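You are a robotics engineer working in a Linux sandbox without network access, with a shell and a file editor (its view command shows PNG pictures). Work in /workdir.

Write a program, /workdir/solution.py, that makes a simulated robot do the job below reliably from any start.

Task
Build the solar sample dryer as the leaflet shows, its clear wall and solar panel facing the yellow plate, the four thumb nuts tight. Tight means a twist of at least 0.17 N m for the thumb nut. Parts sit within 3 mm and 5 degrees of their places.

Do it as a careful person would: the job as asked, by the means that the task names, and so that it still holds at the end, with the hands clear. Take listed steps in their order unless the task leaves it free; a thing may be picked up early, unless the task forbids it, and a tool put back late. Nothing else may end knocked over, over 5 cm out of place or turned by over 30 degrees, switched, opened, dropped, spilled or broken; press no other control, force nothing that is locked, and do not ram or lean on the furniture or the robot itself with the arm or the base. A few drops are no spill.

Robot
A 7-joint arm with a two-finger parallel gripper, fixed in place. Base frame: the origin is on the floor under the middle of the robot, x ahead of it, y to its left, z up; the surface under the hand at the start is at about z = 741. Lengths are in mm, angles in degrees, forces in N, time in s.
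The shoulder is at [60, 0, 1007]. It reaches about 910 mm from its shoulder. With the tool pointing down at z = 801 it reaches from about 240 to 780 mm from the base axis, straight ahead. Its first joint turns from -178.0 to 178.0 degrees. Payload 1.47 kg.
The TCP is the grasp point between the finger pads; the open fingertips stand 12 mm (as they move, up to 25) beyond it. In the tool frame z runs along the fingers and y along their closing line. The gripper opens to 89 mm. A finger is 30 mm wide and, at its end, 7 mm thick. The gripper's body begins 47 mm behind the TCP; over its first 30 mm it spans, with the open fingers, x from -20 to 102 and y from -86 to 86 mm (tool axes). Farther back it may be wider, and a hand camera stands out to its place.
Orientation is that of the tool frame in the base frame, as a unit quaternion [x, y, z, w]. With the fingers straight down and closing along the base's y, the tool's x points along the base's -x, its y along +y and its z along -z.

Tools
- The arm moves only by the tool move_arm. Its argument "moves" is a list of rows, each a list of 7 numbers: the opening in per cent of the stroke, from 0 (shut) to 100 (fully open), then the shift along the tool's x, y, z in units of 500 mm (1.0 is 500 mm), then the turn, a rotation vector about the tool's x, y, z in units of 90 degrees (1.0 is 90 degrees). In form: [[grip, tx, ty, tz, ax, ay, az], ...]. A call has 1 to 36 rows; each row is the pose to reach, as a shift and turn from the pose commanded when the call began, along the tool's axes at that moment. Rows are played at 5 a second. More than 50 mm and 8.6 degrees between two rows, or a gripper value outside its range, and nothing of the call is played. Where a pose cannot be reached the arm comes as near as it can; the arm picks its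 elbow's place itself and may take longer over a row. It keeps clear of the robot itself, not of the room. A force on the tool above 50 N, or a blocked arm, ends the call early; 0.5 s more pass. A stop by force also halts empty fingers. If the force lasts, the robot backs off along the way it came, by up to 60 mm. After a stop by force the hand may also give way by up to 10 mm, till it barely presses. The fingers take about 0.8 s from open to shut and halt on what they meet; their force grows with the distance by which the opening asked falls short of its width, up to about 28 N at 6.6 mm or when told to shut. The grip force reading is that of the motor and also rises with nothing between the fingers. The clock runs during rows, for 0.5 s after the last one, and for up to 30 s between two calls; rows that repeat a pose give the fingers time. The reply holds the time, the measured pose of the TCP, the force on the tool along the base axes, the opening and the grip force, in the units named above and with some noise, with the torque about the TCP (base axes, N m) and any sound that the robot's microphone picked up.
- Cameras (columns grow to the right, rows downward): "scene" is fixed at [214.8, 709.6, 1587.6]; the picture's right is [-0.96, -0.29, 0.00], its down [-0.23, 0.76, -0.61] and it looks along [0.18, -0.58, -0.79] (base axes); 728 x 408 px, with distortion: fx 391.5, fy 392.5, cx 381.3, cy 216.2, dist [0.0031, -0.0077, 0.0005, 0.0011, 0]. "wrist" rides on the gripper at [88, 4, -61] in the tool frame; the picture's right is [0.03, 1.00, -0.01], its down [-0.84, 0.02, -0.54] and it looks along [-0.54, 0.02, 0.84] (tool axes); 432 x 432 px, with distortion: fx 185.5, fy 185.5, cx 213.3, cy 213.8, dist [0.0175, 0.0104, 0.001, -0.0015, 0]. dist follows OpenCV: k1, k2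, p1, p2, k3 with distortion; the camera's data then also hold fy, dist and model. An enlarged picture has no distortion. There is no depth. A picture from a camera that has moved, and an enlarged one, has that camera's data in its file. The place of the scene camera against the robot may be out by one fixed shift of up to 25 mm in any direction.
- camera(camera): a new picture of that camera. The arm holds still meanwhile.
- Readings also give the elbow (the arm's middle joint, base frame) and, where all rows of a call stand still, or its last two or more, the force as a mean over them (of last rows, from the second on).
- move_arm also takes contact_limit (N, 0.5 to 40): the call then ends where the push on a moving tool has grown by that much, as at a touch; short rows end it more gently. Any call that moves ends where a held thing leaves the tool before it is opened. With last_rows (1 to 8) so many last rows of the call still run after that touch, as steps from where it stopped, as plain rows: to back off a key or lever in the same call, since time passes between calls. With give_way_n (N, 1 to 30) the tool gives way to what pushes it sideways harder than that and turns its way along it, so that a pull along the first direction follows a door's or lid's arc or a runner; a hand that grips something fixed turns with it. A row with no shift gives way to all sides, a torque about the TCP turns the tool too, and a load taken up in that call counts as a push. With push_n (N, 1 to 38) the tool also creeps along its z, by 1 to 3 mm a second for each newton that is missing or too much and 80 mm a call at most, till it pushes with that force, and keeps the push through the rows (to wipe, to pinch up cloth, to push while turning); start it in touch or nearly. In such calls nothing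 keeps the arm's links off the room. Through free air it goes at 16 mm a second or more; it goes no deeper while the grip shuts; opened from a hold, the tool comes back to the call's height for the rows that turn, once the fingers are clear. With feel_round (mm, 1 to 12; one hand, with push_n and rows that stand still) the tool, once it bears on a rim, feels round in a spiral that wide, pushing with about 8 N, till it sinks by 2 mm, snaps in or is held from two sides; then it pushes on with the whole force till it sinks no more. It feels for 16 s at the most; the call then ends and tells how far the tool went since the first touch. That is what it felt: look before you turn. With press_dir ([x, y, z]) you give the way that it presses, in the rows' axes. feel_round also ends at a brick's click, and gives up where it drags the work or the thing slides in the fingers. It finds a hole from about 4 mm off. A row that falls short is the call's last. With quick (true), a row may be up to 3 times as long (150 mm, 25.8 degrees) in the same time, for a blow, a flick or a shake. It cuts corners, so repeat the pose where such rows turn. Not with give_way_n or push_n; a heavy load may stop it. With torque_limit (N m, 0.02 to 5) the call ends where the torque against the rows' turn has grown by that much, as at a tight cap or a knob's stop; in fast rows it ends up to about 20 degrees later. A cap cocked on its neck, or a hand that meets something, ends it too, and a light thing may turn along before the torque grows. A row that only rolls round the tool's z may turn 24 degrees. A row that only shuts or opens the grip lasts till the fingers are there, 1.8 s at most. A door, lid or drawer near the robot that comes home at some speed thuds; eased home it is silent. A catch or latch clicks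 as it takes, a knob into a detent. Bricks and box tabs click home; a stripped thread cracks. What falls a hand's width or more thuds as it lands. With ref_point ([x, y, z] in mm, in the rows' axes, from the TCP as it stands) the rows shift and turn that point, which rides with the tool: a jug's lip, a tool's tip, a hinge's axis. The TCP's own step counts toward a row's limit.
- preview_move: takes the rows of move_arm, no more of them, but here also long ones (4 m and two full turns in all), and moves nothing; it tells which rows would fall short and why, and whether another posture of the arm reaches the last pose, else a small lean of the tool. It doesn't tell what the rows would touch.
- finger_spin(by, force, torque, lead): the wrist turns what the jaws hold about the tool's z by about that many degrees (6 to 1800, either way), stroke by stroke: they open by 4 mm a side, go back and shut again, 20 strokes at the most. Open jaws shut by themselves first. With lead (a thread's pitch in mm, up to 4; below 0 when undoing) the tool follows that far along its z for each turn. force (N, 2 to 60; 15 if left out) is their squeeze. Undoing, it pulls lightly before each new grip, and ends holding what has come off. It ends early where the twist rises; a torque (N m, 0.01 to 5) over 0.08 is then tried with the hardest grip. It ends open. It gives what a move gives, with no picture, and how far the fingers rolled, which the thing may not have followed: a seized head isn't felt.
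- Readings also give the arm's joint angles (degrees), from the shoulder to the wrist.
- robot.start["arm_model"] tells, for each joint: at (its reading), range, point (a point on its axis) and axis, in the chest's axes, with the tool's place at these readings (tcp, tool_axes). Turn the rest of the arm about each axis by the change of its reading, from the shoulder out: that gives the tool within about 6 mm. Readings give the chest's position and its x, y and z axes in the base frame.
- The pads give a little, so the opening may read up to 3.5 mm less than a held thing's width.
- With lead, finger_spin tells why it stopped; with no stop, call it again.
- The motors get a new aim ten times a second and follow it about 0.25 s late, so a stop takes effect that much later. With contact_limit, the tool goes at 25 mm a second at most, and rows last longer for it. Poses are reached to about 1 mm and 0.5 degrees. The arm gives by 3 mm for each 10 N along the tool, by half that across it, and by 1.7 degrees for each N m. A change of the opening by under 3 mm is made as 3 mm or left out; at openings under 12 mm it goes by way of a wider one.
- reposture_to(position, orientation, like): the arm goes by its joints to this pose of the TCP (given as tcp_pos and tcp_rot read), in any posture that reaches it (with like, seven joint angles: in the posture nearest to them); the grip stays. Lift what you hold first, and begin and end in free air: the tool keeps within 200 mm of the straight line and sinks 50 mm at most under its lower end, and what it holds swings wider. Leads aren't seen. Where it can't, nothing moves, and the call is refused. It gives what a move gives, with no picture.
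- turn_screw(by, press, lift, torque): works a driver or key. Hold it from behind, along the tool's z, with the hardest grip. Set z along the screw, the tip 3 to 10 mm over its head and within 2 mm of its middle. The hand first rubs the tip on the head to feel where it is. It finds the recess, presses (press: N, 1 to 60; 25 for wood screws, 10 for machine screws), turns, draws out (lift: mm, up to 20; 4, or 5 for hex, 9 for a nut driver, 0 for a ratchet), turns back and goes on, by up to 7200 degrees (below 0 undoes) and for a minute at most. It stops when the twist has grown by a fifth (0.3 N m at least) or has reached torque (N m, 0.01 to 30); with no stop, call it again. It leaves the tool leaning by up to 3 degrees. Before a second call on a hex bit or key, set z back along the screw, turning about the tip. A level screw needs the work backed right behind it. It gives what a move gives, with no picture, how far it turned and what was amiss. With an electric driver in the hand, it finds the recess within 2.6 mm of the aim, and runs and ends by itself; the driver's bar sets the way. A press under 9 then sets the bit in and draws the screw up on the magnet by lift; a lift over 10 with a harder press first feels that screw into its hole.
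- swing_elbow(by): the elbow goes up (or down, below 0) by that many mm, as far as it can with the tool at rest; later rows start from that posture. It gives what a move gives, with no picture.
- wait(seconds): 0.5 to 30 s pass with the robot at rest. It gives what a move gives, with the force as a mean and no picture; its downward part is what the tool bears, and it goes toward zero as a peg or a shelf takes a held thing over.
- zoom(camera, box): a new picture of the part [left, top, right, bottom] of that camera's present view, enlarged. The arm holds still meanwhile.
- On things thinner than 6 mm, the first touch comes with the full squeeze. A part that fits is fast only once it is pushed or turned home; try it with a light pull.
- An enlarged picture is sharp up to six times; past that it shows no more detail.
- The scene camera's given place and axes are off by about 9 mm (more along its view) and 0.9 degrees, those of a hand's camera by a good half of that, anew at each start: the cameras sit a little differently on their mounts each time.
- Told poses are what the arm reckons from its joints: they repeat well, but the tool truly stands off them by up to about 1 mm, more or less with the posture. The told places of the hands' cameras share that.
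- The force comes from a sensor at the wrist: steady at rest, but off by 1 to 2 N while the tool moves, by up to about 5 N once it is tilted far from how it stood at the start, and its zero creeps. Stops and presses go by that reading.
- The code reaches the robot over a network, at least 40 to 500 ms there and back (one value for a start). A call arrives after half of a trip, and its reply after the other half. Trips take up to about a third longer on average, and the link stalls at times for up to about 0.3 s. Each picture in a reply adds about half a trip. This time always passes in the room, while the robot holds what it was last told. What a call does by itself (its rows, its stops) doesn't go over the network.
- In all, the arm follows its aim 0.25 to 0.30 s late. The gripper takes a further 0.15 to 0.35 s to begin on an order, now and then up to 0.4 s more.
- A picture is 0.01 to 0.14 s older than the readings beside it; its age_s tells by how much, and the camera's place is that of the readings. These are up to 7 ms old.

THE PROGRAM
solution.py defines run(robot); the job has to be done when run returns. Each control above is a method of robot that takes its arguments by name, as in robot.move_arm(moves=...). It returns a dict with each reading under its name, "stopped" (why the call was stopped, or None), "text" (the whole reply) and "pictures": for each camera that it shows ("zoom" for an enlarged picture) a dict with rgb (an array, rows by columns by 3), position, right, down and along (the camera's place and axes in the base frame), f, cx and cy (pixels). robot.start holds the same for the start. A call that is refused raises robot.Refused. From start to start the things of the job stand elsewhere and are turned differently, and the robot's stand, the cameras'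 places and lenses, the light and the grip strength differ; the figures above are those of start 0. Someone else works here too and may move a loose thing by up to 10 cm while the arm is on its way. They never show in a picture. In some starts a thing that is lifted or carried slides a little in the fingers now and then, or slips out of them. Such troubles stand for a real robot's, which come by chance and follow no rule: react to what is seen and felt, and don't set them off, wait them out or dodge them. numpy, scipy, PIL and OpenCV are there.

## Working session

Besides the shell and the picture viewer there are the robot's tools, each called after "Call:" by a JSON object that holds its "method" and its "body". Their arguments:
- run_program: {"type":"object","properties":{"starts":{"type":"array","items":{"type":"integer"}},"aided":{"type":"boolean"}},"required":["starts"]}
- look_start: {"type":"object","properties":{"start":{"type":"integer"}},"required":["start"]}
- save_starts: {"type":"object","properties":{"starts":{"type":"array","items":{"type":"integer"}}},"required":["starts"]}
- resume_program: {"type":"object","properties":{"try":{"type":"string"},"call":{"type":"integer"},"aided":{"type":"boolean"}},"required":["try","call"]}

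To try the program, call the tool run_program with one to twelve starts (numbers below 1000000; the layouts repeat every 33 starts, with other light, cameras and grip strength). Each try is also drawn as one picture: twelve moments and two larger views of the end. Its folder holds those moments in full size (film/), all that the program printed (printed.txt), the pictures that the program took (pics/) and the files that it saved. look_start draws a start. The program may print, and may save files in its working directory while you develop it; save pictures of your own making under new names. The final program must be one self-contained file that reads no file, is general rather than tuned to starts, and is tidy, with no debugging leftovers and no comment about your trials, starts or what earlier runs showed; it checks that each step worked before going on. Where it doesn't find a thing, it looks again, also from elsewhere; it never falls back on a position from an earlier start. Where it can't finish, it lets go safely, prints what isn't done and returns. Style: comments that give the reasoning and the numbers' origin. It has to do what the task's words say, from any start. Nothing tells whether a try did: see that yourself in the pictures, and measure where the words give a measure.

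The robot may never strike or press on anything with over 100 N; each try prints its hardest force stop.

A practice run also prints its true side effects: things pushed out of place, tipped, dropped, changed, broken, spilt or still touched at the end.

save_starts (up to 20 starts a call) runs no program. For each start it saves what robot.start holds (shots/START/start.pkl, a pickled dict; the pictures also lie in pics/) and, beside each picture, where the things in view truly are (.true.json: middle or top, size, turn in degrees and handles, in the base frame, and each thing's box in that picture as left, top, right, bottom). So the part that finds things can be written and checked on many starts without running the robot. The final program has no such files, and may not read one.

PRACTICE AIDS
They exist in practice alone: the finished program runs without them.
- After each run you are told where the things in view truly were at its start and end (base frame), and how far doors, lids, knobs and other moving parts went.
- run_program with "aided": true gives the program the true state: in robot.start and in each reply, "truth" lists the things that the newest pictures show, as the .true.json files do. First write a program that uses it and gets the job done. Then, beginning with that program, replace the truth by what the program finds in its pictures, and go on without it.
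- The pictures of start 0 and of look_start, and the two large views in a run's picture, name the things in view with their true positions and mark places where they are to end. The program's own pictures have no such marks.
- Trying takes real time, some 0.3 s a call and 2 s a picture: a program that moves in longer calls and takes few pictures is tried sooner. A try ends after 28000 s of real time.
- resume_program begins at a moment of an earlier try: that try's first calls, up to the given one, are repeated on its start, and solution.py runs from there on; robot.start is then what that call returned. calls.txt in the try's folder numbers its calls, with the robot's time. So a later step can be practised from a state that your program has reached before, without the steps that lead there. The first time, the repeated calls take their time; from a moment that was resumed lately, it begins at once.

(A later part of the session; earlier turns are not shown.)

Call:
{"method": "run_program", "body": {"starts": [0,5,8,10]}}

```text
start 0: the program ran to its end; ended at 1306 s after 577 calls; force stops 0; side effects: none; picture: runs/017_start0/film.png
truly, at the start (base frame, mm): dryer base middle [445.0, -73.0, 804.0], turned -90.0 degrees; grooved post middle [285.0, -177.0, 787.0], turned 171.0 degrees; grooved post middle [433.0, -547.0, 787.0], turned 27.0 degrees; grooved post middle [508.0, -237.0, 787.0], turned 141.0 degrees; grooved post middle [293.0, -122.0, 787.0], turned -175.0 degrees; louvred wall middle [505.0, 177.0, 788.0], turned -95.0 degrees; louvred wall middle [539.0, 174.0, 788.0], turned -95.0 degrees; clear wall middle [574.0, 171.0, 788.0], turned -95.0 degrees; black wall middle [609.0, 168.0, 788.0], turned -95.0 degrees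; drying screen middle [366.0, 176.0, 760.0], turned -103.0 degrees; drying screen middle [455.0, 451.0, 760.0], turned -126.0 degrees; dryer roof middle [340.0, -344.0, 754.0], turned 179.0 degrees; dryer fan middle [600.0, -71.0, 755.0], turned -162.0 degrees; square mast middle [389.0, -485.0, 783.0], turned -95.0 degrees; solar panel middle [517.0, -453.0, 763.0], turned -174.0 degrees; thumb nut middle [457.0, 137.0, 748.0], turned 68.0 degrees
truly, at the end (base frame, mm):

start 5: the program ran to its end; ended at 881 s after 764 calls; force stops 0; side effects: none; picture: runs/017_start5/film.png
truly, at the start (base frame, mm): dryer base middle [376.0, 337.0, 805.0], turned -40.0 degrees; grooved post middle [423.0, 484.0, 790.0], turned -157.0 degrees; grooved post middle [293.0, 226.0, 790.0], turned 93.0 degrees; grooved post middle [222.0, 438.0, 790.0], turned -21.0 degrees; grooved post middle [680.0, 118.0, 790.0], turned 33.0 degrees; louvred wall middle [209.0, 521.0, 790.0], turned -40.0 degrees; louvred wall middle [231.0, 547.0, 790.0], turned -40.0 degrees; clear wall middle [252.0, 572.0, 790.0], turned -40.0 degrees; black wall middle [274.0, 597.0, 790.0], turned -40.0 degrees; drying screen middle [157.0, 351.0, 763.0], turned -50.0 degrees; drying screen middle [-12.0, 505.0, 763.0], turned 171.0 degrees; dryer roof middle [566.0, 200.0, 758.0], turned -33.0 degrees; dryer fan middle [311.0, 175.0, 759.0], turned 88.0 degrees; square mast middle [682.0, 44.0, 786.0], turned -40.0 degrees; solar panel middle [742.0, 259.0, 767.0], turned 153.0 degrees; thumb nut middle [213.0, 244.0, 752.0], turned -45.0 degrees
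truly, at the end (base frame, mm): dryer base middle [376.0, 337.0, 805.0], turned -40.0 degrees; grooved post middle [423.0, 484.0, 790.0], turned -157.0 degrees; grooved post middle [293.0, 226.0, 790.0], turned 93.0 degrees; grooved post middle [222.0, 438.0, 790.0], turned -21.0 degrees; grooved post middle [680.0, 118.0, 790.0], turned 33.0 degrees; louvred wall middle [209.0, 521.0, 790.0], turned -40.0 degrees; louvred wall middle [231.0, 547.0, 790.0], turned -40.0 degrees; clear wall middle [252.0, 572.0, 790.0], turned -40.0 degrees; black wall middle [274.0, 597.0, 790.0], turned -40.0 degrees; drying screen middle [157.0, 351.0, 763.0], turned -50.0 degrees; drying screen middle [-12.0, 505.0, 763.0], turned 171.0 degrees; dryer roof middle [566.0, 200.0, 758.0], turned -33.0 degrees; dryer fan middle [311.0, 175.0, 759.0], turned 88.0 degrees; square mast middle [682.0, 44.0, 786.0], turned -40.0 degrees; solar panel middle [742.0, 259.0, 767.0], turned 153.0 degrees; thumb nut middle [213.0, 244.0, 752.0], turned -45.0 degrees

start 8: the program ran to its end; ended at 3171 s after 1633 calls; force stops 0; side effects: none; picture: runs/017_start8/film.png
truly, at the start (base frame, mm): dryer base middle [505.0, 309.0, 808.0], turned -42.0 degrees; grooved post middle [648.0, 341.0, 791.0], turned -28.0 degrees; grooved post middle [432.0, 145.0, 791.0], turned -11.0 degrees; grooved post middle [632.0, 174.0, 791.0], turned -81.0 degrees; grooved post middle [749.0, 24.0, 791.0], turned 170.0 degrees; louvred wall middle [384.0, 520.0, 792.0], turned -57.0 degrees; louvred wall middle [414.0, 540.0, 792.0], turned -57.0 degrees; clear wall middle [444.0, 559.0, 792.0], turned -57.0 degrees; black wall middle [475.0, 578.0, 792.0], turned -57.0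 degrees; drying screen middle [295.0, 412.0, 763.0], turned -67.0 degrees; drying screen middle [285.0, 689.0, 763.0], turned -105.0 degrees; dryer roof middle [563.0, 15.0, 757.0], turned -48.0 degrees; dryer fan middle [713.0, 155.0, 758.0], turned -158.0 degrees; square mast middle [699.0, -74.0, 787.0], turned -57.0 degrees; solar panel middle [831.0, -43.0, 763.0], turned -64.0 degrees; thumb nut middle [316.0, 217.0, 751.0], turned -178.0 degrees
truly, at the end (base frame, mm): dryer base middle [505.0, 309.0, 808.0], turned -42.0 degrees; grooved post middle [611.0, 300.0, 813.0], turned -44.0 degrees; grooved post middle [432.0, 145.0, 791.0], turned -11.0 degrees; grooved post middle [648.0, 118.0, 756.0], turned -46.0 degrees; grooved post middle [749.0, 24.0, 791.0], turned 170.0 degrees; louvred wall middle [384.0, 520.0, 792.0], turned -57.0 degrees; louvred wall middle [414.0, 540.0, 792.0], turned -57.0 degrees; clear wall middle [444.0, 559.0, 792.0], turned -57.0 degrees; black wall middle [475.0, 578.0, 792.0], turned -57.0 degrees; drying screen middle [295.0, 412.0, 763.0], turned -67.0 degrees; drying screen middle [285.0, 689.0, 763.0], turned -105.0 degrees; dryer roof middle [562.0, 14.0, 757.0], turned -48.0 degrees; dryer fan middle [713.0, 155.0, 758.0], turned -158.0 degrees; square mast middle [699.0, -74.0, 787.0], turned -57.0 degrees; solar panel middle [831.0, -43.0, 763.0], turned -64.0 degrees; thumb nut middle [316.0, 217.0, 751.0], turned -178.0 degrees

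start 10: the program ran to its end; ended at 549 s after 369 calls; force stops 0; side effects: none; picture: runs/017_start10/film.png
truly, at the start (base frame, mm): dryer base middle [528.0, -204.0, 791.0], turned 173.0 degrees; grooved post middle [354.0, -190.0, 775.0], turned -61.0 degrees; grooved post middle [575.0, -344.0, 775.0], turned 84.0 degrees; grooved post middle [678.0, -376.0, 775.0], turned -86.0 degrees; grooved post middle [308.0, -297.0, 775.0], turned 99.0 degrees; louvred wall middle [510.0, 92.0, 776.0], turned -90.0 degrees; louvred wall middle [543.0, 92.0, 776.0], turned -90.0 degrees; clear wall middle [610.0, 92.0, 776.0], turned -90.0 degrees; black wall middle [576.0, 92.0, 776.0], turned -90.0 degrees; drying screen middle [331.0, 69.0, 749.0], turned 98.0 degrees; drying screen middle [383.0, 324.0, 749.0], turned 23.0 degrees; dryer roof middle [406.0, -404.0, 743.0], turned 68.0 degrees; dryer fan middle [573.0, -496.0, 744.0], turned 117.0 degrees; square mast middle [453.0, -578.0, 772.0], turned -90.0 degrees; solar panel middle [390.0, -640.0, 752.0], turned 9.0 degrees; thumb nut middle [320.0, -153.0, 738.0], turned 90.0 degrees
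truly, at the end (base frame, mm): dryer base middle [528.0, -204.0, 791.0], turned 173.0 degrees; grooved post middle [442.0, -254.0, 791.0], turned -7.0 degrees; grooved post middle [599.0, -274.0, 791.0], turned 84.0 degrees; grooved post middle [645.0, -229.0, 743.0], turned 113.0 degrees; grooved post middle [613.0, -154.0, 791.0], turned 173.0 degrees; louvred wall middle [510.0, 92.0, 776.0], turned -90.0 degrees; louvred wall middle [543.0, 92.0, 776.0], turned -90.0 degrees; clear wall middle [610.0, 92.0, 776.0], turned -90.0 degrees; black wall middle [576.0, 92.0, 776.0], turned -90.0 degrees; drying screen middle [331.0, 69.0, 749.0], turned 98.0 degrees; drying screen middle [383.0, 324.0, 749.0], turned 23.0 degrees; dryer roof middle [406.0, -404.0, 743.0], turned 68.0 degrees; dryer fan middle [573.0, -496.0, 744.0], turned 117.0 degrees; square mast middle [453.0, -578.0, 772.0], turned -90.0 degrees; solar panel middle [390.0, -640.0, 752.0], turned 9.0 degrees; thumb nut middle [320.0, -153.0, 738.0], turned 90.0 degrees
```

```bash
cd /workdir; for s in 0 5 8 10; do echo "== $s"; grep -E "TROUBLE|Stopped|built|stopped|travel off|reposture| cal | scene " runs/017_start$s/printed.txt | cut -c1-190 | head -14; done; grep -A1000 STEP runs/017_start5/printed.txt | head -20 | cut -c1-200
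```

```text
== 0
   0.0 reposture [  94.9  -43.7  -58.4  123.4  -36.3   84.5 -130.8]
  50.9 cal [-0.95 -0.92 -0.5  -0.29  0.04  0.54 -0.81 -1.92  0.14 -0.56  0.01] 0.77 8 [0, 0, 0, 324, 266, 0]
  97.0 travel off [1.73 0.16] [55.   7.3 26.7 95.5 -4.9 55.2  3.6] [79.69  6.4   0.   95.53 -0.19 55.08  0.49]
 100.8 travel off [1.59 0.17] [68.6  8.2 40.  95.5 -7.6 55.4  5.4] [105.41   6.4    0.    95.53  -0.2   55.08   0.49]
 100.8 reposture [68.6  8.2 40.  95.5 -7.6 55.4  5.4]
 129.0 travel off [1.96 0.21] [ 72.6 -28.2  28.1 131.6  18.8  51.7 -14. ] [105.94 -24.57  -0.   131.88  -0.3   49.69   0.73]
 138.6 scene [ 0.68 -0.01  2.21  0.19  0.12 -0.36] 0.65
 138.6 scene [-0.14 -0.23  1.22 -0.01  0.01 -0.02] 0.73
 138.6 reposture [ 14.2 -28.6 -67.  104.9 -26.   87.6  22. ]
 209.4 reposture [-31.5  10.1  34.3 117.3  -5.9  64.3   5. ]
 941.0 TROUBLE the nut does not show where it was let go
1174.0 reposture [-75.9 -68.2  60.  144.5  54.1  87.7   3.9]
1230.7 travel off [1.7  0.23] [67.9  8.2 40.8 95.7 -7.7 55.3  5.2] [105.41   6.4    0.    95.53  -0.2   55.08   0.49]
1230.7 reposture [67.9  8.2 40.8 95.7 -7.7 55.3  5.2]
== 5
  53.4 cal [ 0.22 -2.61  0.64  0.09 -0.01 -0.19 -2.46  3.91  4.37  0.14 -0.04] 0.67 8 [165, 245, 222, 165, 0, 0]
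 101.6 stopped None [11.9  1.1] [-0.5  0.1 -0.6] time: 101.6
 101.6 TROUBLE the arm did not get where it was sent
 102.5 reposture [175.3 -30.2 -90.6  94.3 -39.3  64.4  24.1]
 153.2 stopped None [23.6  2.2] [ 0.   0.2 -0.6] time: 153.2
 153.2 TROUBLE the arm did not get where it was sent
 154.2 reposture [175.5 -32.5 -89.9  93.  -42.   66.3  25.1]
 205.1 stopped None [23.   2.4] [ 0.2  0.1 -0.3] time: 205.1
 205.1 TROUBLE the arm did not get where it was sent
 206.0 reposture [175.1 -32.  -90.   93.3 -41.5  65.7  25.2]
 257.3 stopped None [23.5  2.3] [-0.1 -0.2 -0.6] time: 257.3
 257.3 TROUBLE the arm did not get where it was sent
 258.2 reposture [175.6 -32.1 -90.2  92.9 -41.8  66.3  25.2]
 309.1 stopped None [23.1  2.2] [-0.1  0.  -0.4] time: 309.1
== 8
  65.5 cal [ 1.11  2.99  1.58 -0.11  0.28  0.55  2.87 -4.66  2.99 -0.55  0.04] 0.73 8 [64, 230, 256, 201, 0, 0]
 139.2 reposture [58.6  8.2 50.1 96.1 -8.7 55.9  5.4]
 162.6 travel off [1.58 0.13] [ 68.4 -30.1  30.1 131.4  21.6  53.5 -16.7] [104.96 -25.49  -0.   131.9    0.01  50.59  -0.03]
 166.7 scene [-2.07 -0.05 12.62  0.05 -0.24  0.74] 0.65
 166.7 scene [-0.1  -0.13  0.4   0.12 -0.   -0.1 ] 0.71
 200.3 stopped stopped in row 8: the held thing left the tool; the commanded pose is now the measured one [71.6  0.3] [0.  0.2 0.3] 
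 200.3 TROUBLE the post slipped out
 201.7 reposture [ 47.8  35.  -27.8  75.9  16.4  72.7 -28.6]
 388.1 TROUBLE the post does not go in
 391.5 travel off [1.54 0.14] [18.6 26.2 -1.7 97.1  0.3 53.4  8.3] [17.17 26.23  0.   97.31 -0.71 53.06  8.72]
 592.3 TROUBLE the post does not go in
 699.7 travel off [1.51 0.16] [ 20.2  31.6  12.1  70.7  -6.4  77.6 -16.1] [ 28.4   31.05   0.    71.17   0.17  76.96 -19.57]
 795.5 TROUBLE the post does not go in
 798.9 travel off [1.53 0.14] [14.  25.6  3.9 98.5 -3.  52.   9.8] [17.27 25.81  0.   98.22 -0.77 52.15  8.46]
== 10
  55.6 cal [ 0.08  0.79  0.07 -0.02 -0.74  0.31 -2.83 -6.3  -9.57 -0.33 -0.03] 0.67 8 [0, 0, 0, 211, 212, 186]
 104.0 travel off [1.56 0.26] [29.4  6.8 25.3 96.9 -4.  53.9  2. ] [52.84  6.25  0.   96.74  0.35 54.02 -0.88]
 106.0 travel off [1.62 0.26] [36.4  7.3 31.6 96.8 -5.2 54.   2.6] [65.69  6.25  0.   96.74  0.35 54.02 -0.88]
 110.2 travel off [1.91 0.14] [51.   8.5 43.8 96.9 -8.  54.   4.5] [91.41  6.25  0.   96.74  0.35 54.02 -0.88]
 112.3 travel off [1.78 0.27] [58.6  9.3 49.8 96.8 -9.8 54.4  5.7] [104.27   6.25   0.    96.74   0.35  54.02  -0.88]
 112.3 reposture [58.6  9.3 49.8 96.8 -9.8 54.4  5.7]
 149.4 scene [  0.08   1.14 -10.    -0.14  -0.62  -0.54] 0.65
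 149.4 scene [-0.07 -0.53  3.04  0.09  0.05 -0.04] 0.73
 149.4 reposture [  3.3 -32.1 -67.4 106.5 -29.2  87.4  24.5]
 203.5 stopped stopped in row 5: the held thing left the tool; the commanded pose is now the measured one [39.2  0.4] [-0.1  0.2  0.1] 
 203.5 TROUBLE the post slipped out
 268.2 stopped stopped in row 4: the held thing left the tool; the commanded pose is now the measured one [113.7   5.1] [ 0.1 -0.3  0.2] 
 268.2 TROUBLE the post slipped out
 271.3 travel off [2.1  0.51] [-52.   -6.   21.1 128.8   4.8  27.8  -4.4] [-30.56  -5.23  -0.   128.     0.79  28.59  -1.39]
```

View /workdir/runs/017_start0/film.png

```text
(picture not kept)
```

```bash
cd /workdir && cat > tools/lg.sh <<'E'
#!/bin/bash
# lg.sh run start from to : compact log lines between two sim times
awk -v a=$3 -v b=$4 '$1+0>=a && $1+0<=b && $1 ~ /^[0-9.]+$/' runs/$1_start$2/printed.txt | sed -E 's/np.float64//g; s/array//g; s/ +/ /g; s/\[ /[/g; s/ \]/]/g; s/[(),]//g; s/-?0\. /0 /g; s/\. / /g; s/\.\]/]/g; s/; the commanded pose is now the measured one//' | cut -c1-${5:-170}
E
chmod +x tools/lg.sh; tools/lg.sh 017 0 925 1400 | grep -v -E "repost|travel off" | head -40; echo; tools/lg.sh 017 8 165 300 | head -48; echo; tools/lg.sh 017 10 203 600 | grep -v -E "repost|travel off|host|width|placed" | head -60; grep -h Stopped runs/017*/printed.txt | cut -c1-100
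```

```text
 925.5 host [0.6 0.1 0.2 -0] [0.64 0.83]
 927.6 hold [-0.4 0 0.4 0 -0.2 0] 0.74 0.75
 931.1 down [-0.6 -0.2 3.6 -0.1 -0.2 0.2] [-0.1 0.1 0.2]
 934.9 down [-0.5 -0.1 1.6 0 -0.2 0.2] [-0.1 0.1 0]
 941.0 host [0.2 -0.1 0 -0.1] [0.72 0.73]
 941.0 placed [0.03 2 -40.5]
 941.0 TROUBLE the nut does not show where it was let go
 952.4 forget nut [388.23 3.66 869.78] [0.07 5 -85.78]
 952.4 found nut []
 952.4 plan nut [0 0 0.2 [48 325 770 0 0 -4] 1 0 0.1 [1 323 890 0 0 1]]
 961.8 look nut [-0.3 0.4 0 0 0 0] [0.81]
 963.6 look nut [0.1 0 0 0 0 0] [0.79 0.76]
 968.2 width 22.1 23.59 [-0.02 -0.09 0.37]
 972.4 host [0.7 0.4 -0.1 -0.2] [0.63 0.84]
 974.5 hold [0.1 0 0.3 0 -0.5 0] 0.76 0.76
 977.9 down [-0.6 0.2 3.8 -0.1 0.1 -0.4] [-0.2 -0.1 0.4]
 981.9 down [-1.6 -0.4 -0.4 -0.3 0.3 -0.4] [-0.7 0.2 -1.4]
 988.3 host [-0.2 -0.1 0.1 -0.1] [0.71 0.71]
 988.3 placed [0.81 1.94 100.41]
 988.3 sits nut [-0.8 -1 0 -0.5 -0.2 29.8] 1.23 0.57
1056.8 spin None 920.0 [0.02 0.09 0.01] []
1116.8 spin None 720.0 [0.06 0.04 0] []
1169.5 spin the twist at the wrist rose to the torque asked for 436.0 [0.03 0.1 -0.01] []
1174.0 host [0.5 -0.4 -0.1 0] [0.71 0.7]
1174.0 placed [0.8 2 105.03]
1174.0 nut down [1.08 0.07]
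1174.0 STEP nut
1230.7 found nut []
1292.5 stopped None [22.5 1.8] [0.8 -0.2 -0.5] time: 1292.5
1292.5 TROUBLE the arm did not get where it was sent
1305.7 found nut []

 166.7 scene [-2.07 -0.05 12.62 0.05 -0.24 0.74] 0.65
 166.7 scene [-0.1 -0.13 0.4 0.12 0 -0.1] 0.71
 166.7 STEP post
 166.7 plan post [0 0 0.2 [30 679 836 0 0 -32] 1 0 0.1 [29 627 853 0 0 -20]]
 178.1 look post [0.1 0 -0.1 0 0 0.1] [0.82]
 180.8 look post [-0.1 -0.2 0 0 0 -0.1] [0.76 0.73]
 187.7 width 23.8 23.77 [-0.03 0.12 0.75]
 192.2 host [0 -0.2 0.1 -0] [0.75 1.45]
 194.9 hold [-0.1 0.1 -0.3 0.1 -0.1 -0] 0.63 0.63
 200.3 stopped stopped in row 8: the held thing left the tool [71.6 0.3] [0 0.2 0.3] 
 200.3 TROUBLE the post slipped out
 201.7 reposture [47.8 35 -27.8 75.9 16.4 72.7 -28.6]
 218.9 found post []
 218.9 plan post [0 0 0.0 [17 598 836 0 0 8] 1 0 0.1 [29 627 853 0 0 -20]]
 227.7 look post [0.3 0.4 0 0 0 0.2] [0.84]
 230.5 look post [0 0 0 0 0 -0] [0.84 0.8]
 237.3 width 24.1 23.77 [-0.13 0.26 0.76]
 242.5 host [-0.3 0.1 -0.1 -0.1] [0.67 1.45]
 245.1 hold [0 0 -0.1 -0.1 0.1 -0] 0.66 0.66
 249.8 down [-0.5 0.2 99.3 -0.1 0.1 -0.3] [-0.2 0.5 0.3]
 254.3 down [-0.3 -0.2 99.3 -0.1 0.1 -0.3] [0.2 0.6 1.5]
 258.6 down [-0.6 0.2 99.3 -0.1 0.1 -0.3] [0.2 -0.1 0.5]
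 263.1 down [-0.5 0.1 99.3 -0.1 0.1 -0.3] [0.3 -0.1 0.9]
 266.9 host [0 0 0.2 0] [0.66 1.46]
 269.8 hold [0.3 0.1 -0.2 0.3 -0.9 -0.1] 0.67 0.67
 274.5 down [0.1 -0.2 99.5 0.2 0 -0.3] [-0.1 0.3 0.7]
 279.0 down [-0.1 -0.3 99.5 0.2 0 -0.3] [0.2 0.2 1.4]
 283.4 down [-0.2 -0.1 99.4 -0.1 0 -0.3] [0.8 0.8 0.5]
 287.9 down [-0.3 -0.1 99.3 0 0 -0.3] [0.2 0.5 0.5]
 291.6 host [0 0.1 0.1 -0] [0.67 1.45]
 294.3 hold [0.1 0 -0.1 0 -0.6 0] 0.67 0.67
 299.1 down [0.7 0 99.3 0 0 -0.2] [-0.1 0.7 0.9]

 203.5 stopped stopped in row 5: the held thing left the tool [39.2 0.4] [-0.1 0.2 0.1] 
 203.5 TROUBLE the post slipped out
 214.3 found post [[576 -343 776] 0 [0.6 5]]
 214.3 plan post [0 0 0.1 [-34 620 819 0 0 -28] 1 0 0.1 [-27 604 834 0 0 -20]]
 222.9 look post [-0.1 0.2 -0.3 0 0 -0] [0.78]
 224.9 look post [0.1 0.1 -0.1 0 0 -0] [0.76 0.75]
 235.8 hold [-0.3 0.2 0 0.3 -0.1 -0.1] 0.63 0.64
 244.2 down [0 0.8 4.1 0.3 0.2 -0.3] [0.1 0 0.4]
 248.6 down [-0.3 0.5 -0.3 0.3 0 -0.1] [-0.1 0.3 0.1]
 255.2 sits post [0 0.4 -0.5 0 0 -0.1] 0.64 0.12
 255.2 STEP post
 255.2 plan post [0 1 0.3 [-31 721 821 6 8 -35] 1 1 0.1 [-16 572 836 2 10 -9]]
 257.9 look post [-0.4 -0.1 -0.3 0 0 0.3] [0.78]
 259.8 look post [-0.3 0.3 -0.2 0 0 -0] [0.6 0.63]
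 268.2 stopped stopped in row 4: the held thing left the tool [113.7 5.1] [0.1 -0.3 0.2] 
 268.2 TROUBLE the post slipped out
 279.2 found post [[644 -228 744] 89 [0.78 4.7]]
 279.2 plan post [0 0 0.0 [-50 387 819 0 0 31] 1 0 0.1 [-15 574 835 0 0 -9]]
 287.5 look post [0.3 -0.8 -0.1 0 0 0.5] [0.78]
 289.5 look post [0 0 0 0 0 -0] [0.78 0.77]
 302.1 hold [-0.7 0.2 1.5 0.1 -0.3 -0.1] 0.55 0.59
 310.3 down [0.3 1 4.3 0.4 0.2 0.3] [-0.2 0.5 0.7]
 314.8 down [0.1 0.2 -0.2 -0.1 0.3 0.3] [0.3 0.9 0.3]
 321.3 sits post [0.4 0.4 -0.2 -0.1 0 0.1] 0.61 0.11
 321.3 STEP post
 325.8 TROUBLE the post can't be got at
 339.0 TROUBLE the post can't be got at
 353.6 TROUBLE the post can't be got at
 368.4 TROUBLE the post can't be got at
 383.2 TROUBLE the post can't be got at
 397.9 TROUBLE the post can't be got at
 412.4 TROUBLE the post can't be got at
 426.9 TROUBLE the post can't be got at
 441.3 TROUBLE the post can't be got at
 455.8 TROUBLE the post can't be got at
 470.3 TROUBLE the post can't be got at
 484.6 TROUBLE the post can't be got at
 499.0 TROUBLE the post can't be got at
 513.5 TROUBLE the post can't be got at
 527.9 TROUBLE the post can't be got at
 542.7 TROUBLE the post can't be got at
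Stopped, as the nut or the base was not found. Not done: nut, fan, mast, panel.
Stopped, as the post can't be got at. Not done: post, black wall, louvred wall, louvred wall, screen
Stopped, as the arm did not get where it was sent. Not done: post, post, post, post, black wall, lou
Stopped, as the post does not go in. Not done: post, post, post, post, black wall, louvred wall, lou
```

```bash
cd /workdir && wc -l src/*.py dev/*.py tools/*
```

```text
   122 src/a_base.py
   160 src/b_shape.py
   169 src/c_models.py
   241 src/d_view.py
   135 src/e_arm.py
   124 src/f_world.py
   248 src/g_find.py
   216 src/h_plan.py
   174 src/i_look.py
   334 src/j_job.py
    63 dev/arm1.py
    47 dev/collect.py
    60 dev/collect2.py
    37 dev/debug.py
   139 dev/job1.py
    24 dev/lib0.py
    41 dev/m2.py
    42 dev/m3.py
    36 dev/m4.py
    31 dev/m5.py
    62 dev/measure.py
     6 dev/off.py
    18 dev/t_find.py
    35 dev/t_plan.py
    18 dev/under.py
     7 tools/build.py
     6 tools/calls.py
     8 tools/ed.py
     3 tools/lg.sh
    15 tools/mont.py
    18 tools/tab.py
  2639 total
```

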